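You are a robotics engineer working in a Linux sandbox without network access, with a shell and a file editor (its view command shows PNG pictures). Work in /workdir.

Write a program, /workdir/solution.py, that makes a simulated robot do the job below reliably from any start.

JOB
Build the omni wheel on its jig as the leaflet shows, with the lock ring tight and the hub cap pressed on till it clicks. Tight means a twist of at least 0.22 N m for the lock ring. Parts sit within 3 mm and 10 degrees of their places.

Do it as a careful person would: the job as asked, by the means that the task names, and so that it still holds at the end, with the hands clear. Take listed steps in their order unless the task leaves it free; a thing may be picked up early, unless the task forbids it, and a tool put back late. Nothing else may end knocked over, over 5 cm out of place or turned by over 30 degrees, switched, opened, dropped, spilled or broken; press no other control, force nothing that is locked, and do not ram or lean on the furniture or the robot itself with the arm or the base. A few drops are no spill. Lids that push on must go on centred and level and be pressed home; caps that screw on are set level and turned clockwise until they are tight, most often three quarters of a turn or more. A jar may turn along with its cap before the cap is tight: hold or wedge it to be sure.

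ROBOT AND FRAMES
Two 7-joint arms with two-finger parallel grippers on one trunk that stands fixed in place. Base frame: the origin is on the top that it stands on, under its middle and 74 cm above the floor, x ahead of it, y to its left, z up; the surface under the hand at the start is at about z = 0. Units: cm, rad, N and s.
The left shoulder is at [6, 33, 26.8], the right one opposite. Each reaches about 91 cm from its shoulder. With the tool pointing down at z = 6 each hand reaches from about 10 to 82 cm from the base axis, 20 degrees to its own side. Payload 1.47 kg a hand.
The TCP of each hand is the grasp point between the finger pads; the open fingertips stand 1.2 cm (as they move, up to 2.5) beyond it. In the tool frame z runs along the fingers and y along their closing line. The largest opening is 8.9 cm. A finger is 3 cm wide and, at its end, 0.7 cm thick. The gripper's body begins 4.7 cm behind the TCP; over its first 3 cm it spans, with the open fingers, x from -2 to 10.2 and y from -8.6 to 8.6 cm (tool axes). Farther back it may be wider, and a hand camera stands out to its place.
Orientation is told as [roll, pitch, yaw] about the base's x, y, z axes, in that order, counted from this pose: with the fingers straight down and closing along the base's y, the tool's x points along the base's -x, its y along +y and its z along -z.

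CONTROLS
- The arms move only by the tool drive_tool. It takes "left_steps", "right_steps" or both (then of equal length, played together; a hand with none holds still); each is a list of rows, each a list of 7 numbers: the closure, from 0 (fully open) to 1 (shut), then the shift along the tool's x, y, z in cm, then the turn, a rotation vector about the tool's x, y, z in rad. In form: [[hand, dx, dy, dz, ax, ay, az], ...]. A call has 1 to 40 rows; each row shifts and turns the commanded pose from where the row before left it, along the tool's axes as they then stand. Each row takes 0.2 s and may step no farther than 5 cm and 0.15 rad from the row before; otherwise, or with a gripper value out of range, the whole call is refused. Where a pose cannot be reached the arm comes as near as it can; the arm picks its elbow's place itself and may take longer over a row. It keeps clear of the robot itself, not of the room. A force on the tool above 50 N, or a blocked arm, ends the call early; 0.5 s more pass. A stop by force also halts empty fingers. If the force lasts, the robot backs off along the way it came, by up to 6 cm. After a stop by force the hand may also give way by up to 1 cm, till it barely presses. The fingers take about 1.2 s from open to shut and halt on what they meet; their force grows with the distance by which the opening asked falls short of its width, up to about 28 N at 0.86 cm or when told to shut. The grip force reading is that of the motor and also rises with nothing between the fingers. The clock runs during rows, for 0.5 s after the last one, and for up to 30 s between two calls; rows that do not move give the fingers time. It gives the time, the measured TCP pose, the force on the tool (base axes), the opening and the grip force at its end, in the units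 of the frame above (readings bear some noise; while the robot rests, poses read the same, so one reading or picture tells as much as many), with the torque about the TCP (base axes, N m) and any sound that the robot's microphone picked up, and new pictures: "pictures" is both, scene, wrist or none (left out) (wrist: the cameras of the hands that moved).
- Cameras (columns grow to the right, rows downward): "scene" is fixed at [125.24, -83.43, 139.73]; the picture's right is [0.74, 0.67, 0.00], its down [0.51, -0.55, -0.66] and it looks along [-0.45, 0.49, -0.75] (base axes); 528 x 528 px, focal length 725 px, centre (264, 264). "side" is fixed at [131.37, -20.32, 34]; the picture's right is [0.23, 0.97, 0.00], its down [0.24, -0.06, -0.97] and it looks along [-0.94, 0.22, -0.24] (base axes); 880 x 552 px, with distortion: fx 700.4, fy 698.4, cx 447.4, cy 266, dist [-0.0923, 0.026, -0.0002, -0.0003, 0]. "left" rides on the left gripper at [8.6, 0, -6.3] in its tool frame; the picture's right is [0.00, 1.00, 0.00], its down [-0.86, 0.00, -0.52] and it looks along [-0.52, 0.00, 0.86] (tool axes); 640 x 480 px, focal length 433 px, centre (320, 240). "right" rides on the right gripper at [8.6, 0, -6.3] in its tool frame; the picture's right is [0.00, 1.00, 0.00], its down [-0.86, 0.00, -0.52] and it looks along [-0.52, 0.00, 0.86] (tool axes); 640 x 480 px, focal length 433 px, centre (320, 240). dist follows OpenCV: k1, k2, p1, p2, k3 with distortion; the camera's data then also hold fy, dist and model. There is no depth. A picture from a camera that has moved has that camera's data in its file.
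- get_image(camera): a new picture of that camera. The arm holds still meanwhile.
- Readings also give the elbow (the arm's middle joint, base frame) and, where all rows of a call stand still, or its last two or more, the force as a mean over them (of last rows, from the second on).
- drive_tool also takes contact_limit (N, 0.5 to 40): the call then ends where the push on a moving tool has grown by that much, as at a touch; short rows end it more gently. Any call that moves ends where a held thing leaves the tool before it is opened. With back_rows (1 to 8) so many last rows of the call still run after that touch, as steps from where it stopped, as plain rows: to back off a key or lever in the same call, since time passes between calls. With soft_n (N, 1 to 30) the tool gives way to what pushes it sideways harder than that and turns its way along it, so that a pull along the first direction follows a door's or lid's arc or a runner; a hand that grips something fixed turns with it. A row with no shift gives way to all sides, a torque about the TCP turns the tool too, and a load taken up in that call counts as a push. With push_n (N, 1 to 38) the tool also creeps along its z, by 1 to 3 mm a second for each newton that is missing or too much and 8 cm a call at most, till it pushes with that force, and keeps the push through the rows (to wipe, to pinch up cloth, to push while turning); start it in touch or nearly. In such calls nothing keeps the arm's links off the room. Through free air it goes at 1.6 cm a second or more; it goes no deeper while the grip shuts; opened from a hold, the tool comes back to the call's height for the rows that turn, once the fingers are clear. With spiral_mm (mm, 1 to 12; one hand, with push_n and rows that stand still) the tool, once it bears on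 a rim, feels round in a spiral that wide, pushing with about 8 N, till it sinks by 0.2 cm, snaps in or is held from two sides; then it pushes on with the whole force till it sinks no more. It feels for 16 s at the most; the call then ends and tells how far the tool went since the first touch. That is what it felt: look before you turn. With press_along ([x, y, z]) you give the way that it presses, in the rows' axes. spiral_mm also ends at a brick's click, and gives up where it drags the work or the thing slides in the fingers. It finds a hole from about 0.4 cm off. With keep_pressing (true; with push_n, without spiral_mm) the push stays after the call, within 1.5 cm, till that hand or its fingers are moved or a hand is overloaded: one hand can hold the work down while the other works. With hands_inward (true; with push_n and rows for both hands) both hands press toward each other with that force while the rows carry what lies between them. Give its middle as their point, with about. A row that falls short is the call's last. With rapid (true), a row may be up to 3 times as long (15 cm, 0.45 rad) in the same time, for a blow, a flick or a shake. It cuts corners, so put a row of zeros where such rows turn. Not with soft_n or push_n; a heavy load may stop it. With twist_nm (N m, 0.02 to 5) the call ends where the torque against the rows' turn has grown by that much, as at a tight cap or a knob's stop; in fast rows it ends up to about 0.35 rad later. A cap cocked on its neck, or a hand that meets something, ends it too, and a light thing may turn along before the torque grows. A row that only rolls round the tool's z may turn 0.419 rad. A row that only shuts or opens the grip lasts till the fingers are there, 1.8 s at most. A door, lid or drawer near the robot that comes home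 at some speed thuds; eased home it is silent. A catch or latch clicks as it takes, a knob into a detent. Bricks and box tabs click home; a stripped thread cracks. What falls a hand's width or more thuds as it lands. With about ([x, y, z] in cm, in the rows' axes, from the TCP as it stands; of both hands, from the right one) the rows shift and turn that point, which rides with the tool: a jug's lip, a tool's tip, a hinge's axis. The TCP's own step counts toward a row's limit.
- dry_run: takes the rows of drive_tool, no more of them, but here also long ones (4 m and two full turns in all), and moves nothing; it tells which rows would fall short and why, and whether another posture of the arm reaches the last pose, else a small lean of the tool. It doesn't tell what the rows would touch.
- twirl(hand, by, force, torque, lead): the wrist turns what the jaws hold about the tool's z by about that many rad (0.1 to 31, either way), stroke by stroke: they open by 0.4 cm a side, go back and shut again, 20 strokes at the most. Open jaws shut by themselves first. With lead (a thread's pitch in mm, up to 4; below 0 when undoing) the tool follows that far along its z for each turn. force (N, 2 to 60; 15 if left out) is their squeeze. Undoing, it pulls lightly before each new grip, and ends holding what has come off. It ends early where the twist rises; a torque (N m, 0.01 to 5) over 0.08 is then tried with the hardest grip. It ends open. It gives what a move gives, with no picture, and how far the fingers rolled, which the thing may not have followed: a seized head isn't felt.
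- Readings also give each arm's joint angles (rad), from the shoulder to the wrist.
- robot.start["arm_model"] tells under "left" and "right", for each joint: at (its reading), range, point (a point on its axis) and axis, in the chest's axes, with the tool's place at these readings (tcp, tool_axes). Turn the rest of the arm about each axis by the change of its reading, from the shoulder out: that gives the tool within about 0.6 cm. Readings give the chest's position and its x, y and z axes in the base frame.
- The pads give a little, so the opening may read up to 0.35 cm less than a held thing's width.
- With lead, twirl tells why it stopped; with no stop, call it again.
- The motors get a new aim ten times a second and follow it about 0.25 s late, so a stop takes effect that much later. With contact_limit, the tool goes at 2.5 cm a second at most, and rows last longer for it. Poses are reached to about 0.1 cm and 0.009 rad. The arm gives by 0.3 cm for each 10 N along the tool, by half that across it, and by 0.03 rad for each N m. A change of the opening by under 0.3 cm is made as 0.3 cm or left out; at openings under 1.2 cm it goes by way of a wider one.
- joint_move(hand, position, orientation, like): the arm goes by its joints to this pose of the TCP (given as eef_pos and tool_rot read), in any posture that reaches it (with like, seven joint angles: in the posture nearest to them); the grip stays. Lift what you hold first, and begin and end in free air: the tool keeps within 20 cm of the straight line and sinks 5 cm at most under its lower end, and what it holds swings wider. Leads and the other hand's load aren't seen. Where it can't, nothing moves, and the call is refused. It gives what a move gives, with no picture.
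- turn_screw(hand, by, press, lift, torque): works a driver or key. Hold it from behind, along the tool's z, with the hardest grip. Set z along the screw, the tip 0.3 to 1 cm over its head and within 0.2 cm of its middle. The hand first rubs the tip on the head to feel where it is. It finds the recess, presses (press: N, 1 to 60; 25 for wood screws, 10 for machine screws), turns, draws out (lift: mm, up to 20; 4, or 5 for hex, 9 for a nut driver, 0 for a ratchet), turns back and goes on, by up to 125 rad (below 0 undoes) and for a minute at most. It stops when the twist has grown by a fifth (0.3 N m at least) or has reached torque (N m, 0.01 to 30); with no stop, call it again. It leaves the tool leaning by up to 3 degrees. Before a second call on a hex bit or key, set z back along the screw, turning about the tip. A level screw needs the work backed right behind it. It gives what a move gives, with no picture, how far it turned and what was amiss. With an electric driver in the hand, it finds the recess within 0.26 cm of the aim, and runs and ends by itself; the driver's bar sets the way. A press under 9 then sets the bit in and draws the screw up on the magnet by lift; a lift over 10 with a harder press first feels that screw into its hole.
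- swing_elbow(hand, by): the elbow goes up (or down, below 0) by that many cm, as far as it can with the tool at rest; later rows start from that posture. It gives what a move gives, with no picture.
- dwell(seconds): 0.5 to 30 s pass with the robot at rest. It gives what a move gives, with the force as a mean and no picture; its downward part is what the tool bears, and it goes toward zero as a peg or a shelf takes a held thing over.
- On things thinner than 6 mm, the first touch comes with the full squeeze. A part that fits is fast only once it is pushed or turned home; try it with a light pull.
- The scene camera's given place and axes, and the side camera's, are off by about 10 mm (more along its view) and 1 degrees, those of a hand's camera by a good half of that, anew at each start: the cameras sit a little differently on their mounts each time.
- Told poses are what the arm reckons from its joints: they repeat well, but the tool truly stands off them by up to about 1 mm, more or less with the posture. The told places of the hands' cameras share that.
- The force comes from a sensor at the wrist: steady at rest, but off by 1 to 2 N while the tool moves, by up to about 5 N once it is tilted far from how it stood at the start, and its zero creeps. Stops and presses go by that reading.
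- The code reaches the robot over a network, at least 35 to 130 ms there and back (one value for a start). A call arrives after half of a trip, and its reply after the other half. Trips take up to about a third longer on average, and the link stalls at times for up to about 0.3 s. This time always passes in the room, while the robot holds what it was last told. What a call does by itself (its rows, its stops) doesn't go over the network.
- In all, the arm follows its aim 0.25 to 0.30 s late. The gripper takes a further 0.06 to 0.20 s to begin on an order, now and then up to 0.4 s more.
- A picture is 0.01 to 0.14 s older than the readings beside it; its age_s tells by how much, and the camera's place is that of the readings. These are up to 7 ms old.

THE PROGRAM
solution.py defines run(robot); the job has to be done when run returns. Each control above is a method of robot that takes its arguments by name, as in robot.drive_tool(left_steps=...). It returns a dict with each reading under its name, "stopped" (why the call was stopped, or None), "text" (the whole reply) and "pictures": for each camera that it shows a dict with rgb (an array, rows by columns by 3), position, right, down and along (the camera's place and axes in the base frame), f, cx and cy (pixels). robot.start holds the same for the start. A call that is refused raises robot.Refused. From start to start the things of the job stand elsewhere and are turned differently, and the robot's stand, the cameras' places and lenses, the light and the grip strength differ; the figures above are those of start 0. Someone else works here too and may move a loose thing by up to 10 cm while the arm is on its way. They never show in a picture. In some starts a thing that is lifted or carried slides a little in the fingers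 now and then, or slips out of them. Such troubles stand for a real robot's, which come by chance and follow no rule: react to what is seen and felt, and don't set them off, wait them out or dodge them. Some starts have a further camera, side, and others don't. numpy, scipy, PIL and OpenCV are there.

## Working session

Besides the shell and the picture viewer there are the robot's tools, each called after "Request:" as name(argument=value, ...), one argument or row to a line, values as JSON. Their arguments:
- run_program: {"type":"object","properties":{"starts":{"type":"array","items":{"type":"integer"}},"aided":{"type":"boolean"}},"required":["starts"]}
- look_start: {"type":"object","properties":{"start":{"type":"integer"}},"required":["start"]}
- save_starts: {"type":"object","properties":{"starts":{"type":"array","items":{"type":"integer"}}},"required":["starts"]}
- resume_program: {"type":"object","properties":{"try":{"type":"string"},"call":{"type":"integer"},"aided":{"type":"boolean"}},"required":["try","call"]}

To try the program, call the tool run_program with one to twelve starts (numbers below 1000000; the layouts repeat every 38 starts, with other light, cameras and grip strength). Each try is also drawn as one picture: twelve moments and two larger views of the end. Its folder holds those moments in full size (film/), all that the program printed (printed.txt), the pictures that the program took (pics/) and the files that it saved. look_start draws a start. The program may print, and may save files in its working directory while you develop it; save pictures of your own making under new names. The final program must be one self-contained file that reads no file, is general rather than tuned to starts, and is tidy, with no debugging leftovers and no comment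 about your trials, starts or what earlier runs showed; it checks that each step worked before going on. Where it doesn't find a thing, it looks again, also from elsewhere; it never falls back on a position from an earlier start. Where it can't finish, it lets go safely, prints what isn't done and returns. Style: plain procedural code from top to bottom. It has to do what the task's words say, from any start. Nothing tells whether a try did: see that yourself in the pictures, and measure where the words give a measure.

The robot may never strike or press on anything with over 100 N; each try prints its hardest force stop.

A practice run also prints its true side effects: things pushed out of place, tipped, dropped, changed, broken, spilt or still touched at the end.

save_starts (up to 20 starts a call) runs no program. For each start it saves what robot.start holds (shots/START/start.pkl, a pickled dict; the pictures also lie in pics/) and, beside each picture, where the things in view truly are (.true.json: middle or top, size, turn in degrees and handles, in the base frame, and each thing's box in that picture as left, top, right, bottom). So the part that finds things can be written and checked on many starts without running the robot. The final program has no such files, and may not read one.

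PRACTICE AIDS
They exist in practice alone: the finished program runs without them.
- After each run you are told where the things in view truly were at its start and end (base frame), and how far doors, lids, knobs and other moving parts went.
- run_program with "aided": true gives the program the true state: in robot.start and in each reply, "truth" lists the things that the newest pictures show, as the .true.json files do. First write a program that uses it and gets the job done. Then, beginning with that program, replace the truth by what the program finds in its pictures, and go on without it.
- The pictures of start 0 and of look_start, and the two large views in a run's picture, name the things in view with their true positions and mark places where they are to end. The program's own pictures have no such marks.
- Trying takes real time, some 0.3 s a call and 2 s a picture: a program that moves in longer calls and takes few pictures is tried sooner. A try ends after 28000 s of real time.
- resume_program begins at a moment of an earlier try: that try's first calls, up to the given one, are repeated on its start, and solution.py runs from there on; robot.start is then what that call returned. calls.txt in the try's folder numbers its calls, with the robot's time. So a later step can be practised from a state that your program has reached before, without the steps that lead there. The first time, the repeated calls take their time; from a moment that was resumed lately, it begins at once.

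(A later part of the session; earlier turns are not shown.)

```bash
cd /workdir; ls; wc -l src/*.py; cat build.py; cat src/a_head.py src/b_shapes.py
```

```text
build.py
c0.npy
c1.npy
cal0.py
dev.py
devrun.py
dimfit.py
ed.py
fake.py
final.py
jigs.pkl
lint.py
ov.py
pics
runs
sheet.py
shots
snap
solution.py
src
start0
t1.py
t10.py
t11.py
t12.py
t13.py
t14.py
t15.py
t16.py
t17.py
t18.py
t19.py
t2.py
t3.py
t4.py
t5.py
t6.py
t7.py
t8.py
t9.py
x_drop.py
xlib.py
   77 src/a_head.py
   76 src/b_shapes.py
  309 src/c_vision.py
  225 src/d_arms.py
  152 src/e_moves.py
  203 src/f_find.py
  430 src/g_job.py
 1472 total
import glob,sys,re
s='\n\n\n'.join(open(f).read().strip('\n') for f in sorted(glob.glob('/workdir/src/*.py')))+'\n'
open('/workdir/final.py','w').write(s)
if 'final' in sys.argv: open('/workdir/solution.py','w').write(s)
else:
    import shutil,time
    d='/workdir/snap/%d'%time.time(); shutil.copytree('/workdir/src',d); shutil.copy('/workdir/devrun.py',d+'/devrun.txt')
    extra=open(sys.argv[1]).read() if len(sys.argv)>1 else ''
    open('/workdir/solution.py','w').write(f"SRC={d!r}\nexec(open(SRC+'/devrun.txt').read())\n"+extra)
print(len(s.splitlines()),'lines')
"""Builds the omni wheel on its jig: hub, grooved plate, six rollers, cover plate, lock ring, hub cap.

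Lengths are in cm and angles in rad. A pose is a 4 x 4 matrix in the base frame.
"""
import contextlib

import cv2
import numpy as np
from scipy.sparse.csgraph import dijkstra
from scipy.spatial.distance import cdist
from scipy.spatial.transform import Rotation

HANDS = ("left", "right")
SIXTH = np.pi / 3


class Trouble(Exception):
    """A step did not work out."""


class Blocked(Trouble):
    """An arm could not go where it was meant to."""


# ---------------------------------------------------------------- poses

def spin(axis, angle):
    """Rotation matrices about x, y or z (axis 0, 1, 2) for one angle or an array of them."""
    angle = np.asarray(angle, float)
    i, j = (axis + 1) % 3, (axis + 2) % 3
    m = np.zeros(angle.shape + (3, 3))
    m[..., axis, axis] = 1
    m[..., i, i] = m[..., j, j] = np.cos(angle)
    m[..., j, i] = np.sin(angle)
    m[..., i, j] = -np.sin(angle)
    return m


def frame(position=(0, 0, 0), rotation=np.eye(3)):
    pose = np.eye(4)
    pose[:3, :3], pose[:3, 3] = rotation, position
    return pose


def shift(x=0.0, y=0.0, z=0.0, yaw=0.0):
    return frame((x, y, z), spin(2, yaw))


def nudge(six):
    return frame(six[:3], Rotation.from_rotvec(six[3:6]).as_matrix())


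def between(a, b):
    """Shift and rotation vector that lead from pose a to pose b, in the axes of a."""
    step = np.linalg.inv(a) @ b
    return np.r_[step[:3, 3], Rotation.from_matrix(step[:3, :3]).as_rotvec()]


def apply(pose, points):
    return np.asarray(points, float) @ pose[:3, :3].T + pose[:3, 3]


def heading(pose):
    return np.arctan2(pose[1, 0], pose[0, 0])


def wrap(angle, period=2 * np.pi):
    return (angle + period / 2) % period - period / 2


def apart(a, b):
    return np.linalg.norm(a[:2, 3] - b[:2, 3])


DOWN = frame(rotation=np.diag([-1.0, 1.0, -1.0]))


# ---------------------------------------------------------------- shapes, each a list of convex pieces from the top down

def turned(profile, sides=48, x=0.0, y=0.0):
    """Corner points of a round or hexagonal body; the profile lists (distance to the flats, height)."""
    a = (np.arange(sides) + 0.5) * 2 * np.pi / sides
    k = 1 / np.cos(np.pi / sides)
    return np.vstack([np.c_[x + k * r * np.cos(a), y + k * r * np.sin(a), np.full(sides, z)] for r, z in profile])


def slab(corners, low, high):
    return np.array([(x, y, z) for z in (low, high) for x, y in corners], float)


def oblong(half_x, half_y, low, high):
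    return slab([(-half_x, -half_y), (half_x, -half_y), (half_x, half_y), (-half_x, half_y)], low, high)


def spoked(height):
    """A plate with a hexagonal hole and six spokes; a roller's bay lies along x."""
    rim = [(6.34 * np.sin(a), 6.34 * np.cos(a)) for a in np.linspace(-0.232, 0.232, 5)]
    sector = [slab(rim + [(0.42, 4.38), (-0.42, 4.38)], 0, height),
              slab([(-0.42, 2.3), (0.42, 2.3), (0.42, 4.5), (-0.42, 4.5)], 0, height),
              slab([(1.46, -0.843), (2.4, -1.386), (2.4, 1.386), (1.46, 0.843)], 0, height)]
    return [piece @ spin(2, k * SIXTH) for k in range(6) for piece in sector]


JIG_SEAT, JIG_POST = 2.5, 3.8
JIG_HALF = (8.49, 4.47)
SCREWS = [(x, y) for x in (-7.44, 7.44) for y in (-3.42, 3.42)]
FLANGE, PLATE_THICK, COVER_THICK, COVER_HIGH, HUB_HIGH = 1.2, 0.9, 0.4, 1.4, 5.6
RING_HIGH, CAP_HIGH = 1.12, 1.5
ROLLER_R, ROLLER_ORBIT, BOARD_TOP = 1.35, 5.2, 1.0
BARREL = [(1.355 - 0.109 * z * z, z) for z in np.linspace(-1.58, 1.58, 9)]

SHAPES = {
    "jig": [turned([(0.425, 1.03)], 24, x, y) for x, y in SCREWS] + [turned([(2.04, 2.36)]), oblong(*JIG_HALF, 0, 0.82)],
    "hub": [turned([(0.575, HUB_HIGH)]), turned([(0.7, 4.89), (0.7, 5.35), (0.575, HUB_HIGH)]),
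            turned([(1.095, 3.44), (1.095, 4.66), (0.96, 4.89)]),
            turned([(1.41, 3.09), (1.15, 3.44)], 6), turned([(1.41, FLANGE), (1.41, 3.09)], 6),
            turned([(2.19, FLANGE)]), turned([(2.19, 0), (2.19, FLANGE)])],
    "grooved plate": spoked(PLATE_THICK),
    "cover plate": spoked(COVER_THICK) + [turned([(2.17, 0), (2.17, COVER_HIGH)])],
    "roller": [turned(BARREL, 32) @ spin(1, np.pi / 2)],
    "lock ring": [turned([(2.26, 0), (2.26, RING_HIGH)])],
    "hub cap": [turned([(1.36, 0), (1.36, 1.12), (1.3, 1.24), (0.75, 1.4), (0.3, CAP_HIGH)])],
    "board": [oblong(8.0, 7.8, 0, BOARD_TOP)],
}
COLOUR = {"jig": "black", "hub": "metal", "grooved plate": "black", "cover plate": "red", "roller": "green",
          "lock ring": "blue", "hub cap": "yellow", "board": "wood"}
PERIOD = {"jig": np.pi, "hub": SIXTH, "grooved plate": SIXTH, "cover plate": SIXTH, "roller": np.pi,
          "lock ring": 0.0, "hub cap": 0.0, "board": np.pi / 2}
SURE = {"jig": 0.55, "hub": 0.4, "grooved plate": 0.45, "cover plate": 0.5, "roller": 0.55, "lock ring": 0.55,
        "hub cap": 0.55}  # the share of a part's outline that has to show for it to count as seen

LEAFLET_FACE = frame((0, -9.5, 0.2), spin(0, 1.082))
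LEAFLET = np.array([(x, y, z) for x in (-21, 21) for y, z in ((-9.65, 0), (4.6, 26.7), (9.65, 0))])
LEAFLET_PRINT = {"black": [(-17.7, 23.2), (-13, 22.2), (5, 23.6), (-8, 3.1), (-14, 4.7), (13.7, 6.6), (6, 3.1)],
                 "red": [(-15, 14.7), (-10, 6.4), (9.9, 7.3), (9.9, 2.3)],
                 "green": [(15.2, 22.3), (15.4, 24.5), (-10.4, 4.9), (-13, 6.1), (7.1, 4.8), (12.6, 4.8)],
                 "blue": [(-6.1, 14.3), (-4, 14.3), (-1, 17.6)],
                 "yellow": [(5, 14.3), (9, 17.6), (9.9, 4.8), (-10.2, 8.3)],
                 "blank": [(15, 14), (18, 11), (13, 11), (13, 17), (0, 4), (-3, 7.5), (2.5, 6), (-18, 8), (-17, 2), (17.5, 5),
                           (10, 28.5), (17, 28.5), (-8.7, 15.5), (1, 14.5), (-9, 24), (-18, 19.5), (9.5, 23.5)]}


def tip_reach(width):
    """How far the fingertips stand beyond the TCP at this opening."""
    return 1.2 + np.sqrt(5.5 ** 2 - (width / 2 - 0.89) ** 2) - 4.2


def finger_shapes(width):
    tip = tip_reach(width)
    side = [(-0.03, 0.03), (0.75, 0.03), (1.2, -2.0), (3.2, -6.0), (-0.03, -6.0)]
    return [np.array([(x, s * (width / 2 + y), tip + z) for x in (-1.53, 1.53) for y, z in side]) for s in (-1, 1)]
```

```bash
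cd /workdir; cat src/c_vision.py
```

```text
# ---------------------------------------------------------------- pictures

MOUNT = {name: np.zeros(6) for name in ("scene", "side", *HANDS)}  # how each camera sits off its told place
EDGE = {"red": 0.04, "green": 0.04, "blue": 0.04, "yellow": 0.04, "black": 0.04, "metal": 0.02}  # faintest edge that counts


def camera(shot):
    return shot["camera"] @ nudge(MOUNT[shot["name"]])


def project(shot, points, pose=None):
    """Pixels of points given in the base frame; what is out of the lens's reach lands far outside the picture."""
    pose = camera(shot) if pose is None else pose
    local = (points - pose[:3, 3]) @ pose[:3, :3]
    xy = local[..., :2] / np.maximum(local[..., 2:], 0.5)
    r2 = np.minimum((xy ** 2).sum(-1, keepdims=True), 1.5)
    return xy * (1 + shot["dist"][0] * r2 + shot["dist"][1] * r2 ** 2) * shot["focal"] + shot["centre"]


def distance(shot, points):
    return np.minimum(np.linalg.norm(points - shot["camera"][:3, 3], axis=-1), 254)


def sample(image, uv):
    uv = np.clip(uv, -999, 9999).astype(np.float32)
    return cv2.remap(image, uv[..., 0], uv[..., 1], cv2.INTER_LINEAR, borderValue=0)


def paint(mask, uv, value=1.0):
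    corners = np.round(np.clip(uv, -4000, 4000) * 8).astype(np.int32)
    cv2.fillConvexPoly(mask, cv2.convexHull(corners), value, shift=3)


def tint(shot, colour):
    """How much each pixel looks like this colour, judged against the light grey table."""
    if colour not in shot:
        rgb = shot["rgb"].astype(np.float32)
        some = rgb[::4, ::4].reshape(-1, 3) + 1
        pale = some[some.min(1) / some.max(1) >= np.percentile(some.min(1) / some.max(1), 40)]
        pale = pale[pale.sum(1) >= 0.6 * np.percentile(pale.sum(1), 90)]
        shot["smooth"] = cv2.GaussianBlur(rgb, (0, 0), 0.7) / np.median(pale, 0)
        r, g, b = np.moveaxis(shot["smooth"], 2, 0)
        grey = 0.3 * r + 0.5 * g + 0.2 * b
        shot["red"] = (r - np.maximum(g, b)) / (r + 0.15)
        shot["green"] = (g - np.maximum(r, b)) / (g + 0.15)
        shot["blue"] = (b - np.maximum(r, 0.8 * g)) / (b + 0.15)
        shot["yellow"] = (np.minimum(r, 1.2 * g) - b) / (np.minimum(r, 1.2 * g) + 0.15)
        shot["black"] = -np.log(grey + 0.25)
        shot["metal"] = grey
    return shot[colour]


def outline(shot, kind, pose, screens=()):
    """Points on the part's visible edges (in its own frame) and the outward normals there (in the picture).

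    Screens are convex things that hide what lies lower than their top.
    """
    eye = camera(shot)
    layered = kind in ("jig", "hub")
    tops, body = np.full(shot["depth"].shape, -9, np.float32), np.zeros_like(shot["depth"])
    for screen in sorted(screens, key=lambda screen: screen[:, 2].max()):
        paint(tops, project(shot, screen, eye), float(screen[:, 2].max()))
    flat = [project(shot, apply(pose, piece), eye) for piece in SHAPES[kind]]
    if not layered:
        for uv in flat:
            paint(body, uv)
    points, normals = [], []
    for piece, uv in zip(SHAPES[kind], flat):
        a = cv2.convexHull(uv.astype(np.float32), returnPoints=False).ravel()
        b = np.roll(a, -1)
        length = np.linalg.norm(uv[b] - uv[a], axis=1) + 1e-9
        ends = np.cumsum(length)
        at = np.arange(1.0, ends[-1], max(3.0, ends[-1] / 200))
        i = np.searchsorted(ends, at)
        t = 1 - ((ends[i] - at) / length[i])[:, None]
        here = uv[a[i]] + t * (uv[b[i]] - uv[a[i]])
        out = ((uv[b] - uv[a]) / length[:, None])[i] @ [[0, -1], [1, 0]]
        out *= np.sign(((here - uv[a].mean(0)) * out).sum(1))[:, None]
        if len(at):
            near = here[:, None] + out[:, None] * np.array([-3, 0, 2, 3.5])[:, None]
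            spots = piece[a[i]] + t * (piece[b[i]] - piece[a[i]])
            seen = sample(tops, near).max(1) < apply(pose, spots)[:, 2] + 0.1
            seen &= sample(shot["depth"], near).min(1) > distance(shot, apply(pose, spots))
            seen &= sample(body, near)[:, 0 if layered else 2:].max(1) == 0
            points.append(spots[seen])
            normals.append(out[seen])
        if layered:
            paint(body, uv)
    return np.vstack(points + [np.zeros((0, 3))]), np.vstack(normals + [np.zeros((0, 2))])


def edges(shot, kind, pose, span, screens=()):
    """For each outline point: where the picture's edge lies within span pixels of it, and whether there is one."""
    points, normals = outline(shot, kind, pose, screens)
    if len(points) == 0:
        return points, normals, np.zeros((0, 2)), np.zeros(0, bool)
    here = project(shot, apply(pose, points))
    steps = np.arange(-span - 1, span + 1.1, 0.5)
    line = here[:, None] + normals[:, None] * steps[:, None]
    along = (normals @ [[0, 1], [-1, 0]])[:, None]
    image = tint(shot, COLOUR[kind])
    profile = sum(sample(image, line + k * along) for k in (-1, 0, 1)) / 3
    slope = profile[:, :-2] - profile[:, 2:]
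    if kind in ("jig", "hub"):
        slope = np.abs(slope)
    slope[sample(shot["depth"], line[:, 1:-1]) < distance(shot, apply(pose, points))[:, None]] = 0
    peak = (slope[:, 1:-1] >= slope[:, :-2]) & (slope[:, 1:-1] >= slope[:, 2:])
    k = np.argmax(peak * slope[:, 1:-1] * np.exp(-(steps[2:-2] / span) ** 2), 1) + 1
    found = peak.any(1) & (slope[np.arange(len(k)), k] > EDGE[COLOUR[kind]])
    if COLOUR[kind] not in ("black", "metal"):
        profile = sum(sample(shot["smooth"], line + k * along) for k in (-1, 0, 1))
        slope = np.linalg.norm(profile[:, :-2] - profile[:, 2:], axis=2)
        k = np.argmax(slope[:, 1:-1] * np.exp(-((np.arange(1, slope.shape[1] - 1) - k[:, None]) / 5) ** 2), 1) + 1
    low, top, high = (slope[np.arange(len(k)), k + d] for d in (-1, 0, 1))
    fine = np.clip((high - low) / np.maximum(2 * (2 * top - low - high), 1e-6), -0.5, 0.5)
    return points, normals, here + normals * (steps[k + 1] + 0.5 * fine)[:, None], found


def fit(shots, kind, pose, slack, screens=(), spans=(8, 5, 3, 2.5), mount=False, about=None):
    """Lays the part's outline on the pictures' edges. Gives the pose and the share of the outline that agrees.

    slack is how far the pose may be off in each of six freedoms, told in its own frame or in the frame about.
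    With mount, the camera's seat is fitted too.
    """
    name = shots[0]["name"]
    about = pose if about is None else about
    within = np.linalg.inv(about) @ pose
    scale = np.r_[slack, np.array([0.6, 0.6, 0.6, 0.02, 0.02, 0.02]) * mount]
    free = np.flatnonzero(scale)
    value, seat = np.zeros(12), MOUNT[name].copy()
    for span in spans:
        seen = [edges(shot, kind, about @ nudge(value) @ within, span, screens) for shot in shots]
        found = np.concatenate([s[3] for s in seen])
        if found.sum() < 12:
            return pose, 0.0

        def misses(v):
            at, off = about @ nudge(v) @ within, nudge(seat + v[6:])
            return np.concatenate([((project(shot, apply(at, p), shot["camera"] @ off) - target) * n).sum(1)
                                   for shot, (p, n, target, _) in zip(shots, seen)])

        miss = misses(value)
        jacobian = np.stack([(misses(value + 1e-4 * np.eye(12)[i]) - miss) / 1e-4 for i in free], 1) * scale[free]
        step = np.zeros(len(free))
        for _ in range(6):
            weight = found / (1 + ((miss + jacobian @ step) / (0.25 * span)) ** 2)
            step = -np.linalg.solve(jacobian.T * weight @ jacobian + np.eye(len(free)),
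                                    jacobian.T * weight @ miss + value[free] / scale[free])
        value[free] += step * scale[free]
        MOUNT[name] = seat + value[6:]
    return about @ nudge(value) @ within, float(np.mean(found & (np.abs(misses(value)) < 1.2)))


def snap(shot, kind, pose, reach, turn, screens=()):
    """The pose within this reach and turn at which the part's outline covers the most edges."""
    image = cv2.GaussianBlur(tint(shot, COLOUR[kind]), (0, 0), 1.2)
    slopes = [cv2.Sobel(image, cv2.CV_32F, *d, scale=1 / 8) for d in ((1, 0), (0, 1))]
    steps = np.arange(-reach, reach + 1e-6, 0.1)
    moves = np.stack(np.meshgrid(steps, steps, [0.0]), -1).reshape(-1, 3)
    best = (-1.0, pose)
    for angle in np.arange(-turn, turn + 1e-6, 0.04):
        at = pose @ shift(yaw=angle)
        points, normals = (x[::2] for x in outline(shot, kind, at, screens))
        if len(points) < 10:
            continue
        uv = project(shot, apply(at, points) + moves[:, None])
        slope = -(sample(slopes[0], uv) * normals[:, 0] + sample(slopes[1], uv) * normals[:, 1])
        slope = np.abs(slope) if kind in ("jig", "hub") else slope
        score = np.clip(slope / EDGE[COLOUR[kind]], 0, 1.5).mean(1)
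        if score.max() > best[0]:
            best = (score.max(), shift(*moves[score.argmax()]) @ at)
    return best[1]


def stain(shot, colour):
    """Which pixels are of this colour, from 0 to 1; "ink" is any colour or black."""
    key, hues = colour + " stain", ("red", "green", "blue", "yellow")
    if key not in shot:
        if colour == "ink":
            value = np.max([stain(shot, c) for c in (*hues, "black")], 0)
        elif colour == "black":
            value = np.minimum((0.5 - tint(shot, "metal")) / 0.12, (0.3 - np.max([tint(shot, c) for c in hues], 0)) / 0.1)
        elif colour == "wood":
            value = np.maximum(tint(shot, "yellow"), tint(shot, "green")) / 0.1 - 2
        else:
            value = (tint(shot, colour) - (0.45 if colour == "yellow" else 0.15)) / 0.1
        shot[key] = np.clip(value, 0, 1).astype(np.float32)
    return shot[key]


def visible(shot, points, screens=()):
    """1 for the points that are in the picture and neither behind the robot nor in line with a screen, else 0."""
    depth = shot["depth"].copy()
    eye = camera(shot)
    for screen in screens:
        if ((screen - eye[:3, 3]) @ eye[:3, 2]).max() > 1:
            paint(depth, project(shot, screen, eye), 0)
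    return (sample(depth, project(shot, points, eye)) > distance(shot, points)).astype(np.float32)


def spot(shot, kind, middle, reach, screens=()):
    """Where on the table within reach of the middle the picture shows the part, as a list of (score, pose)."""
    corners = np.vstack(SHAPES[kind])
    radius = np.linalg.norm(corners[:, :2], axis=1).max()
    cell = 0.2 + 0.03 * radius
    steps = np.arange(-reach - 12, reach + 12, cell)
    level = middle[2, 3] + {"jig": 0.8, "hub": 1.8, "roller": 0.0}.get(kind, 0.7 * corners[:, 2].max())
    ground = np.stack(np.meshgrid(steps + middle[0, 3], steps + middle[1, 3], [level]), -1)[:, :, 0]
    uv = project(shot, ground)
    seen = visible(shot, ground, screens) * (camera(shot)[2, 3] > 0.3 * distance(shot, ground))
    if kind == "hub":
        grey = cv2.GaussianBlur(sample(tint(shot, "metal"), uv), (0, 0), 0.7)
        busy = np.clip(cv2.morphologyEx(grey, cv2.MORPH_GRADIENT, np.ones((5, 5))) / (grey + 0.3) / 0.12 - 0.7, 0, 1)
        other = np.max([sample(stain(shot, c), uv) for c in ("red", "green", "blue", "yellow")] + [grey < 0.3], 0)
        marks = busy * (1 - cv2.dilate(cv2.erode(other, np.ones((3, 3))), np.ones((9, 9)))) * seen
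        clutter = np.maximum(busy * seen, 0.3 * (1 - seen))
    else:
        marks = clutter = sample(stain(shot, COLOUR[kind]), uv) * seen
    half = int((max(radius, corners[:, 2].max()) + 3) / cell)
    slant = camera(shot)[:2, 2] / max(-camera(shot)[2, 2], 0.6)
    gap = 0.5 + 0.15 * np.ptp(corners[:, 2])
    best, turns = np.zeros(seen.shape), np.zeros(seen.shape)
    for yaw in np.arange(0, PERIOD[kind], 0.1) if radius > 5 else [0.0]:
        inside = np.zeros((2 * half + 1,) * 2, np.uint8)
        for piece in SHAPES[kind]:
            points = apply(shift(z=middle[2, 3] - level, yaw=yaw), piece)
            paint(inside, (points[:, :2] + points[:, 2:] * slant) / cell + half)
        far = cv2.distanceTransform(1 - inside, cv2.DIST_L2, 5) * cell
        outside = (far > gap) & (far < gap + 1.2)
        part, part_seen, rim, rim_seen = [cv2.filter2D(image, -1, (area / area.sum()).astype(np.float32)) for image, area in
                                          ((marks, inside), (seen, inside), (clutter, outside), (seen, outside))]
        score = (part / np.maximum(part_seen, 0.6) - rim / np.maximum(rim_seen, 0.3)) * np.minimum(1, 2 * rim_seen)
        turns[score > best] = yaw
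        best = np.maximum(best, score)
    best[np.hypot(*np.meshgrid(steps, steps)) > reach] = 0
    peaks = (best == cv2.dilate(best, np.ones((15, 15)))) & (best > 0.2)
    found = [(best[j, i], shift(*ground[j, i, :2], middle[2, 3], turns[j, i])) for j, i in np.argwhere(peaks)]
    return sorted(found, key=lambda item: -item[0])[:12]


def hunt(shots, kind, point, alike, covers):
    """Poses in any attitude, the best first, at which the part lies on its colour in all these pictures.

    What is alike may be taken for the part, and what covers may hide it; neither speaks against a pose.
    """
    dice = np.random.default_rng(0)
    inner = [piece + 0.15 * (piece.mean(0) - piece) / np.linalg.norm(piece.mean(0) - piece, axis=1)[:, None] for piece in SHAPES[kind]]
    inner = dice.permutation(np.vstack(inner))[:120]
    votes = []
    for shot in shots:
        marks, clear = stain(shot, COLOUR[kind]), (shot["depth"] > distance(shot, np.array(point)) + 5).astype(np.float32)
        for screen in alike:
            paint(clear, project(shot, screen), 0)
        against = (1 - marks) * clear
        for screen in covers:
            paint(against, project(shot, screen), 0)
        votes.append(marks * clear - against)

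    def merit(points, blur):
        return sum(sample(cv2.GaussianBlur(vote, (0, 0), blur), project(shot, points)) for shot, vote in zip(shots, votes)).mean(1)

    cloud = dice.uniform((-16, -16, 0), (16, 16, 10), (30000, 1, 3)) + np.multiply(point, (1, 1, 0))
    cloud = cloud[np.argsort(-merit(cloud, 3))[:400 if "plate" in kind else 80], 0]
    axes = dice.normal(0, 1, (30000, 3)) * [1, 1, 0]
    turns = Rotation.from_rotvec(axes * 0.3).as_matrix() if "plate" in kind else Rotation.random(30000, 0).as_matrix()
    turns = turns @ spin(2, dice.uniform(0, SIXTH, 30000))
    places = dice.choice(cloud, 30000) - np.einsum("nij,nj->ni", turns, dice.choice(inner, 30000))
    for scatter in 0.8 ** np.arange(12):
        points = inner[:int(40 / scatter)] @ np.swapaxes(turns, 1, 2) + places[:, None]
        score = merit(points, 1 + 6 * scatter) + np.minimum(points[..., 2].min(1) + scatter, 0)
        best = np.argsort(-score)[:int(30 + 400 * scatter)]
        found = [(score[i] / len(shots), frame(places[i], turns[i])) for i in best]
        some, noise = np.resize(best, 4000), dice.normal(0, scatter, (4000, 6)) * (np.arange(4000) >= len(best))[:, None]
        places = places[some] + 0.4 * noise[:, :3]
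        turns = Rotation.from_rotvec(0.6 * noise[:, 3:] / np.linalg.norm(inner, axis=1).max()).as_matrix() @ turns[some]
    return found


def spot_leaflet(shot):
    """Where the picture shows the leaflet's print best, as (score, pose)."""
    eye = camera(shot)

    def grid(*axes):
        return np.stack(np.meshgrid(*axes), -1).reshape(-1, 3)

    def best_of(places, blur, count):
        turn, foot = spin(2, places[:, 2]), places * [1, 1, 0]
        middle = foot + turn @ apply(LEAFLET_FACE, (0, 15, 0))
        sight = eye[:3, 3] - middle
        facing = (sight * (turn @ LEAFLET_FACE[:3, 2])).sum(1) > 0.15 * np.linalg.norm(sight, axis=1)
        ahead = -sight @ eye[:3, 2] > 0.5 * np.linalg.norm(sight, axis=1)
        some = np.flatnonzero(facing & ahead)
        sums = np.zeros((2, 2, len(places)))
        for colour, marks in LEAFLET_PRINT.items():
            image = cv2.GaussianBlur(stain(shot, "ink" if colour == "blank" else colour), (0, 0), blur)
            marks = apply(LEAFLET_FACE, np.c_[marks, np.zeros(len(marks))])
            for first in range(0, len(some), 20000):
                i = some[first:first + 20000]
                points = marks @ np.swapaxes(turn[i], 1, 2) + foot[i, None]
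                clear = visible(shot, points)
                sums[int(colour == "blank")][:, i] += [(sample(image, project(shot, points, eye)) * clear).sum(1), clear.sum(1)]
        score = sums[0, 0] / (sums[0, 1] + 4) - (sums[1, 0] + 0.3) / (sums[1, 1] + 2)
        return score.max(), places[np.argsort(-score)[:count]]

    blur = 4.0 if shot["name"] in HANDS else 2.0
    _, rough = best_of(grid(np.arange(-20, 105, 1.5), np.arange(-90, 90, 1.5), np.arange(0, 2 * np.pi, 0.1)), 1.6 * blur, 20)
    near = grid(np.arange(-1.2, 1.3, 0.3), np.arange(-1.2, 1.3, 0.3), np.arange(-0.08, 0.09, 0.02))
    score, [(x, y, yaw)] = best_of((rough[:, None] + near).reshape(-1, 3), blur, 1)
    return score, shift(x, y, 0, yaw)
```

```bash
cd /workdir; cat src/d_arms.py src/e_moves.py
```

```text
# ---------------------------------------------------------------- the arms and what they must keep clear of

SIDE = {"left": -1.0, "right": 1.0}  # the left arm is the mirror image of the right one
OTHER = {"left": "right", "right": "left"}
SHOULDER = np.array([6.0, -33.0, 26.8])
UPPER, FORE, WRIST = np.array([5.25, 0, 29.3]), np.array([-7.75, 0, 34.25]), np.array([-7.6, 0, 24.68])
LIMITS = np.array([(-3.05, 3.05), (-2.02, 2.05), (-3.05, 3.05), (-0.05, 3.15), (-3.05, 3.05), (-1.65, 3.1), (-3.05, 3.05)])
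FLIP = np.diag([-1.0, -1.0, 1.0])
OPEN = 8.88
FLIGHT = HUB_HIGH + 0.7  # on their way, the arms and their loads stay above this height
EYE = frame((8.6, 0, -6.3), spin(1, -0.543) @ spin(2, np.pi / 2))

# (link, from, to, radius); links 0 to 3 count from the shoulder, 4 and 5 from the elbow, 6 from the wrist, 7 from the TCP
LINKS = [(0, (0, 0, -23), (0, 0, -12), 5.2), (0, (-7, 0, -23), (-7, 0, -23), 3.2),
         (1, (0, 0, -8), (0, 0, 0), 5.2), (1, (0, 4, 0), (0, 4, 0), 5.2),
         (2, (0, 8, 0), (0, 7, 13), 5.2), (2, (0, 2, 14), (0, 0, 19), 5.0),
         (3, (1, 0, 23), (5.25, 0, 29.3), 5.0), (3, (5.25, 3, 29.3), (5.25, -4, 29.3), 5.0),
         (4, (0, -7, 0), (-7.75, -6, 10), 4.8), (4, (-7.75, -2, 11), (-7.75, 0, 17), 4.6),
         (5, (-7.75, 0, 20), (-7.75, -6.5, 25), 4.2), (5, (-7.75, -7, 26), (-7.75, -6.5, 34.25), 4.2),
         (5, (-7.75, 0, 34.25), (-7.75, 0, 34.25), 4.4),
         (6, (0, 3, 0), (-4, 1, 0), 4.4), (6, (-7.6, 0, -1), (-7.6, 0, 9), 4.3),
         (7, (0, 0, -12), (0, 0, -12), 4.4), (7, (0, -2.5, -8.3), (0, 2.5, -8.3), 3.6), (7, (-4.6, 0, -12), (-4.6, 0, -12), 2.9),
         (7, (5.5, 0, -11.5), (9.4, 0, -7.5), 2.2)]
MAST = [((0, 0, 1), (0, 0, 5), 5.0), ((-9, 0, 11), (5, 0, 10), 3.5), ((-1, 0, 10), (-16.5, 0, 70), 2.8),
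        ((-16.5, 0, 73), (-9, 0, 80), 6.5)]

NOW = {}  # the robot, its last reading, and for each hand its closure and what it holds
ROOM = {}  # name: faces of a convex obstacle, as rows of outward normal and offset


def beads(start, end, radius):
    """A row of balls (x, y, z, radius) that stands in for a capsule."""
    count = int(np.ceil(np.linalg.norm(np.subtract(end, start)) / radius)) + 1
    return np.c_[np.linspace(start, end, count), np.full(count, radius)]


ARM_BALLS = np.vstack([beads(*link[1:]) for link in LINKS])
ARM_LINK = np.concatenate([np.full(len(beads(*link[1:])), link[0]) for link in LINKS])
MAST_BALLS = np.vstack([beads(*part) for part in MAST])


def mirror(hand):
    return np.diag([1.0, SIDE[hand], 1.0])


def chain(q):
    """Axes and origins of the right arm's links for rows of joint angles; the last of them is the tool."""
    axes = [np.broadcast_to(np.eye(3), (len(q), 3, 3))]
    for joint in range(7):
        axes.append(axes[-1] @ spin(1 if joint % 2 else 2, q[:, joint]))
    axes[7] = axes[7] @ FLIP
    shoulder = np.broadcast_to(SHOULDER, (len(q), 3))
    elbow = shoulder + axes[3] @ UPPER
    wrist = elbow + axes[4] @ FORE
    return np.stack(axes, 1), np.stack([shoulder] * 4 + [elbow] * 2 + [wrist, wrist + axes[6] @ WRIST], 1)


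def tool_at(hand, q):
    axes, origins = chain(np.array([q]))
    return frame(mirror(hand) @ origins[0, 7], mirror(hand) @ axes[0, 7] @ mirror(hand))


def arm_balls(hand, q, extra=np.zeros((0, 4))):
    """The arm's balls for rows of joint angles; extra balls ride with the tool."""
    axes, origins = chain(np.atleast_2d(q))
    balls = np.vstack([ARM_BALLS, extra * [1, SIDE[hand], 1, 1]])
    link = np.r_[ARM_LINK, np.full(len(extra), 7)]
    centres = (np.einsum("nbij,bj->nbi", axes[:, link], balls[:, :3]) + origins[:, link]) @ mirror(hand)
    return centres, balls[:, 3], link


def solve(hand, pose, rolls):
    """Joint angles that reach the pose, nan where none do; rolls are turns of the last joint off its plainest angle."""
    tool = mirror(hand) @ pose[:3, :3] @ mirror(hand) @ FLIP
    reach = mirror(hand) @ pose[:3, 3] - SHOULDER
    seen = reach @ tool
    q7 = np.tile(wrap(rolls - np.arctan2(-seen[1], -seen[0])), 4)
    swing, lean = np.repeat([1, 1, -1, -1], len(rolls)), np.repeat([1, -1, 1, -1], len(rolls))
    r6 = tool @ spin(2, -q7)
    line = reach - r6 @ WRIST
    far = np.linalg.norm(line, axis=1)
    line /= far[:, None]
    with np.errstate(invalid="ignore", divide="ignore"):
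        bend = np.arccos((far ** 2 - UPPER @ UPPER - FORE @ FORE) / (2 * np.linalg.norm(UPPER) * np.linalg.norm(FORE)))
        q4 = bend + np.arctan2(UPPER[0], UPPER[2]) - np.arctan2(FORE[0], FORE[2])
        flat = UPPER + spin(1, q4) @ FORE
        slant = np.arctan2(flat[:, 0], flat[:, 2])
        skew = (line * r6[:, :, 1]).sum(1)
        across = (r6[:, :, 1] - skew[:, None] * line) / np.sqrt(1 - skew ** 2)[:, None]
        part = -skew / np.sqrt(1 - skew ** 2) / np.tan(q4 - slant)
        below = part[:, None] * across + (swing * np.sqrt(1 - part ** 2))[:, None] * np.cross(line, across)
    r3 = np.stack([below, np.cross(line, below), line], 2) @ spin(1, -slant)
    q2 = lean * np.arccos(np.clip(r3[:, 2, 2], -1, 1))
    q1 = np.arctan2(lean * r3[:, 1, 2], lean * r3[:, 0, 2])
    q3 = np.arctan2(lean * r3[:, 2, 1], -lean * r3[:, 2, 0])
    rest = np.swapaxes(r3 @ spin(1, q4), 1, 2) @ r6
    q5, q6 = np.arctan2(-rest[:, 0, 1], rest[:, 1, 1]), np.arctan2(-rest[:, 2, 0], rest[:, 2, 2])
    return np.c_[q1, q2, q3, q4, q5, q6, q7]


def prism(pose, points, grow=0.0):
    """Faces of the upright prism round these points of a thing."""
    points = apply(pose, points)
    normals = np.vstack([spin(2, heading(pose) + np.arange(12) * np.pi / 6)[:, :, 0], (0, 0, 1)])
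    return np.c_[normals, (points @ normals.T).max(0) + grow * (1 - normals[:, 2])]


def gap_to(faces, centres, radii):
    return ((centres @ faces[:, :3].T - faces[:, 3]).max(-1) - radii).min(-1)


def gap_between(centres, radii, balls):
    far = cdist(centres.reshape(-1, 3), balls[:, :3]) - balls[:, 3]
    return (far.min(1).reshape(centres.shape[:2]) - radii).min(1)


def joints(hand):
    return np.array(NOW["reading"][hand + "_joint angles"], float)


def standing(hand, q=None, links=7):
    centres, radii, link = arm_balls(hand, joints(hand) if q is None else q)
    return np.c_[centres[0], radii][link <= links]


def hand_balls(width, load=None):
    """Balls for the fingers at this opening and for a load, given as (kind, pose in the tool's frame)."""
    tip = tip_reach(width)
    balls = [(x, s * (width / 2 + r - 0.1), tip - back, r) for x in (-1.1, 0, 1.1) for s in (-1, 1)
             for back, r in ((0.45, 0.45), (1.4, 0.55), (2.8, 0.8))]
    balls += [(0, s * (width / 2 + out), tip - back, r) for s in (-1, 1) for out, back, r in ((1.3, 4.6, 1.5), (2.4, 6.4, 1.8))]
    if load:
        corners = apply(load[1], np.vstack(SHAPES[load[0]]))
        ways = Rotation.random(20, random_state=0).apply((0, 0, 1))
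        balls += [(*corner, 0.3) for corner in corners[np.unique((corners @ ways.T).argmax(0))]]
    return np.array(balls)


def leeway(hand, q, extra, ignore=(), floor=0.0, other_links=7):
    """By how much each row of joint angles clears the room and the robot, beyond the margins that are due."""
    centres, radii, link = arm_balls(hand, q, extra)
    moving = link >= 2
    body, size = centres[:, moving], radii[moving]
    gaps = [(body[..., 2] - size).min(1) - floor, gap_between(body, size, MAST_BALLS) - 0.8,
            gap_between(body, size, standing(OTHER[hand], links=other_links)) - 2.6]
    gaps += [gap_to(faces, body, size) for name, faces in ROOM.items() if name not in ignore]
    for outer, inner in ((link >= 6, link <= 3), (link == 5, link <= 1)):
        far = np.linalg.norm(centres[:, outer, None] - centres[:, None, inner], axis=3)
        gaps.append((far - radii[outer, None] - radii[inner]).min((1, 2)) - 0.5)
    return np.min(gaps, 0)


def posture(hand, poses, extra, ignore=(), floor=0.0):
    """The most comfortable way to reach all these poses: (cost, joint angles for each), or (inf, None)."""
    rolls = np.r_[np.arange(-8, 9) * 0.02, np.arange(0.2, 2 * np.pi - 0.19, 0.06)]
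    q = [solve(hand, poses[0], rolls)]
    for pose in poses[1:]:
        same = solve(hand, pose, rolls)
        twin = same.reshape(2, 2, -1, 7)[:, ::-1].reshape(-1, 7)  # the upper arm may lean through the upright on the way
        q.append(np.where((np.abs(twin - q[-1]).sum(1) < np.abs(same - q[-1]).sum(1))[:, None], twin, same))
    q = np.stack(q, 1)
    inside = np.minimum(q - LIMITS[:, 0], LIMITS[:, 1] - q).min((1, 2))
    q = q[(inside > 0.06) & (np.abs(np.diff(q, axis=1)).max((1, 2), initial=0) < 1.2) & (q[..., 3].min(1) > 0.52)]
    if len(q) == 0:
        return np.inf, None
    inside = np.minimum(q - LIMITS[:, 0], LIMITS[:, 1] - q).min((1, 2))
    cost = (np.abs(q[..., 2]).max(1) + 0.5 * np.abs(q[..., 4]).max(1) + 4 * np.maximum(0.35 - inside, 0)
            + 3 * np.maximum(0.8 - q[..., 3].min(1), 0) + 3 * np.maximum(0.4 - q[..., 5].min(1), 0)
            + 0.06 * np.abs(q[:, 0] - joints(hand)).sum(1))
    order = np.argsort(cost)[:60]
    for some in (order[:4], order[4::2]):
        if len(some) == 0:
            break
        rows = q[some].reshape(-1, 7)
        gap = leeway(hand, rows, extra, ignore, floor, 0).reshape(len(some), -1).min(1)
        wide = leeway(hand, rows, extra[:0], set(ROOM) - {"leaflet", "wall"}, -9, 0).reshape(len(some), -1).min(1)
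        total = np.where(gap > 0, cost[some] + 0.5 * np.maximum(3 - wide, 0), np.inf)
        if total.min() < cost[order[0]] + 0.3:
            break
    return (total.min(), q[some[total.argmin()]]) if np.isfinite(total.min()) else (np.inf, None)


def route(hand, goal, extra):
    """Way points in joint space from where the arm is to the goal, as well clear of the room and the robot as may be."""
    start = joints(hand)
    ends = np.array([start, goal])
    at_ends = leeway(hand, ends, extra, floor=FLIGHT)
    if at_ends[1] < -0.7:
        raise Blocked(f"there is no room for the {hand} arm")
    weights = np.array([1, 1.2, 0.7, 0.8, 0.4, 0.4, 0.15])
    dice = np.random.default_rng(0)

    def spare(q, margin):
        due = np.minimum((at_ends - 0.2 + 4 * cdist(q * weights, ends * weights)).min(1), margin)
        return leeway(hand, q, extra, floor=FLIGHT) - due

    def free(a, b, margin):
        return spare(np.linspace(a, b, int(np.linalg.norm((b - a) * weights) / 0.025) + 2), margin).min() >= 0

    for spread, margin in ((0.15, 2.0), (0.35, 1.2), (0.7, min(0.3, at_ends.min() - 0.15))):
        if free(start, goal, margin):
            return [goal]
        nodes = start + dice.uniform(-0.3, 1.3, (260, 1)).clip(0, 1) * (goal - start)
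        nodes += dice.normal(0, spread, nodes.shape) * dice.uniform(0.3, 1, (260, 1))
        nodes[::3, 1], nodes[::3, 3] = dice.uniform(-0.7, 0.7, 87), dice.uniform(0.8, 2.3, 87)
        nodes[::3, 5] = np.pi - nodes[::3, 1] - nodes[::3, 3]
        nodes = nodes.clip(LIMITS[:, 0] + 0.1, LIMITS[:, 1] - 0.1)
        nodes = np.vstack([ends, nodes[spare(nodes, margin) > 0.5]])
        length = cdist(nodes * weights, nodes * weights) + 0.2
        good = set()
        for _ in range(400):
            total, before = dijkstra(length, indices=1, return_predecessors=True)
            if not np.isfinite(total[0]):
                break
            path = [0]
            while path[-1] != 1:
                path.append(before[path[-1]])
            for a, b in zip(path, path[1:]):
                if (a, b) not in good and not free(nodes[a], nodes[b], margin):
                    length[a, b] = length[b, a] = 0
                    break
                good.add((a, b))
            else:
                return list(nodes[path[1:]])
    raise Blocked(f"no free way for the {hand} arm")
# ---------------------------------------------------------------- moving and looking

def order(control, **arguments):
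    """Calls one of the robot's controls and keeps its readings; gives the reason if it was stopped."""
    try:
        reply = getattr(NOW["robot"], control)(**arguments)
    except NOW["robot"].Refused as refusal:
        raise Blocked(f"{control} was refused: {refusal}")
    NOW["reading"] = {**NOW["reading"], **reply}
    NOW["heard"] += str(reply.get("heard", ""))
    if reply["stopped"] or control == "twirl" or "push_n" in arguments:
        for hand in HANDS:
            NOW[hand]["aim"] = tool(hand)
    if "left the tool" in str(reply["stopped"]):
        raise Trouble("it slipped out of the fingers")
    return reply["stopped"]


def tool(hand):
    reading = NOW["reading"]
    turn = Rotation.from_euler("xyz", reading[hand + "_tool_rot"]).as_matrix()
    return frame(reading[hand + "_eef_pos"], turn) @ DOWN


def opening(hand):
    return NOW["reading"][hand + "_grip_width"]


def rows_to(hand, start, goal, pace):
    move = between(start, goal)
    count = int(max(1, np.ceil(np.linalg.norm(move[:3]) / pace), np.ceil(np.linalg.norm(move[3:]) / 0.13)))
    steps = [Rotation.from_rotvec(-move[3:] * k / count).apply(move[:3] / count) for k in range(count)]
    return [[float(x) for x in (NOW[hand]["closure"], *step, *move[3:] / count)] for step in steps]


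def drive(hand, rows, **options):
    for first in range(0, len(rows), 40):
        if order("drive_tool", **{hand + "_steps": rows[first:first + 40]}, **options):
            break
    return NOW["reading"]["stopped"]


def glide(hand, goal, pace=2.5, **options):
    """Moves the tool in a straight line to this pose; tells whether it met something on the way."""
    for _ in range(2):
        start, NOW[hand]["aim"] = NOW[hand]["aim"], goal
        stopped = drive(hand, rows_to(hand, start, goal, pace), **options)
        if stopped and not options:
            raise Blocked(stopped)
        off = between(tool(hand), goal)
        if stopped or np.linalg.norm(off[:3]) < 0.25 and np.linalg.norm(off[3:]) < 0.025:
            return bool(stopped)
        NOW[hand]["aim"] = tool(hand)
    if np.linalg.norm(off[:3]) > 0.6:
        raise Blocked(f"the {hand} hand fell short")
    return False


def rise(hand, height):
    glide(hand, shift(z=height) @ NOW[hand]["aim"])


def set_jaws(hand, width):
    NOW[hand]["closure"] = float(np.clip(1 - width / OPEN, 0, 1))
    drive(hand, [[NOW[hand]["closure"]] + [0.0] * 6] * 2)


def follow(hand, goal):
    for point in route(hand, goal, hand_balls(opening(hand), NOW[hand]["load"])):
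        start = joints(hand)
        legs = int(np.abs(point - start)[:6].max() / 0.9) + 1
        for q in np.linspace(start, point, legs + 1)[1:]:
            pose = tool_at(hand, q)
            angles = Rotation.from_matrix((pose @ DOWN)[:3, :3]).as_euler("xyz")
            if order("joint_move", hand=hand, position=pose[:3, 3].tolist(), orientation=angles.tolist(), like=q.tolist()):
                raise Blocked(NOW["reading"]["stopped"])
            NOW[hand]["aim"] = pose


def make_room(hand, postures):
    """Folds the other arm away unless it is well clear of these postures."""
    other = OTHER[hand]
    centres, radii, _ = arm_balls(hand, postures, hand_balls(OPEN))

    def room(q):
        return gap_between(centres, radii, standing(other, q)[ARM_LINK >= 2]).min()

    if room(joints(other)) > 6:
        return
    folds = np.array([(q1, q2, 0, q4, 0, np.pi - q2 - q4, 1.6 * np.sign(joints(other)[6])) for q1 in np.arange(-2.4, 2.41, 0.2)
                      for q2, q4 in ((-0.45, 1.1), (-0.45, 1.75), (-0.1, 2.0), (0.2, 1.8))])
    folds = folds[leeway(other, folds, hand_balls(OPEN), floor=12) > 1]
    merit = np.array([min(room(q), 14) + 0.1 * min(apart(tool_at(other, q), tool_at(hand, postures[-1])), 70)
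                      - 1.5 * np.abs(q - joints(other))[:6].sum() for q in folds])
    for q in folds[np.argsort(-merit)[:8]]:
        if room(q) > room(joints(other)) + 1:
            with contextlib.suppress(Trouble):
                return follow(other, q)


def travel(hand, postures):
    """Goes to the first of these postures, with the other arm out of the way of them all."""
    make_room(hand, np.vstack([np.linspace(joints(hand), postures[0], 8), postures]))
    NOW["busy"] = hand
    follow(hand, postures[0])


def shot_of(reading, name):
    """A picture with its camera's data; "depth" tells how far off the robot itself is at each pixel."""
    picture = reading["pictures"][name]
    axes = Rotation.from_matrix(np.c_[picture["right"], picture["down"], picture["along"]]).as_matrix()
    shot = {"rgb": picture["rgb"], "camera": frame(picture["position"], axes), "name": name,
            "focal": np.array([picture["f"], picture.get("fy", picture["f"])]), "dist": picture.get("dist", (0, 0)),
            "centre": np.array([picture["cx"], picture["cy"]]) - 0.5,
            "depth": np.full(picture["rgb"].shape[:2], 255, np.uint8)}
    eye = camera(shot)
    balls = [MAST_BALLS, *(standing(hand, links=5 if hand == name else 7) for hand in HANDS)]
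    balls = np.vstack(balls + [(*(SHOULDER * [1, SIDE[hand], 0]), 7.0) for hand in HANDS])
    ring = turned([(1.0, 0.0)], 16)
    for ball in balls[np.argsort(-distance(shot, balls[:, :3]))]:
        sight = ball[:3] - eye[:3, 3]
        if sight @ eye[:3, 2] > max(ball[3], 0.45 * np.linalg.norm(sight)):
            facing = Rotation.align_vectors([sight], [(0, 0, 1)])[0]
            rim = project(shot, ball[:3] + facing.apply(ring * ball[3] * 1.1), eye)
            paint(shot["depth"], rim, int(distance(shot, ball[:3])) - 1)
    for hand in HANDS:
        for finger in finger_shapes(opening(hand)):
            corners = apply(tool(hand), finger)
            if ((corners - eye[:3, 3]) @ eye[:3, 2]).min() > 1:
                paint(shot["depth"], project(shot, corners, eye), 0)
    return shot


def look(name):
    if name in HANDS:
        order("dwell", seconds=0.5)
    order("get_image", camera=name)
    return shot_of(NOW["reading"], name)


def view(hand, point, far, yaws):
    """Points the hand's camera at a point, with the first of these turns of the tool that the arm can reach."""
    back = shift(*-apply(EYE, (0, 0, far)))
    for tilt in (0.0, 0.3, -0.3, 0.6, -0.6):
        for yaw in yaws:
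            pose = shift(*point, yaw) @ DOWN @ frame(rotation=spin(1, tilt)) @ back
            _, postures = posture(hand, [pose], hand_balls(opening(hand)), floor=FLIGHT + 1)
            if postures is not None:
                with contextlib.suppress(Trouble):
                    travel(hand, postures)
                    return look(hand)
    return None
```

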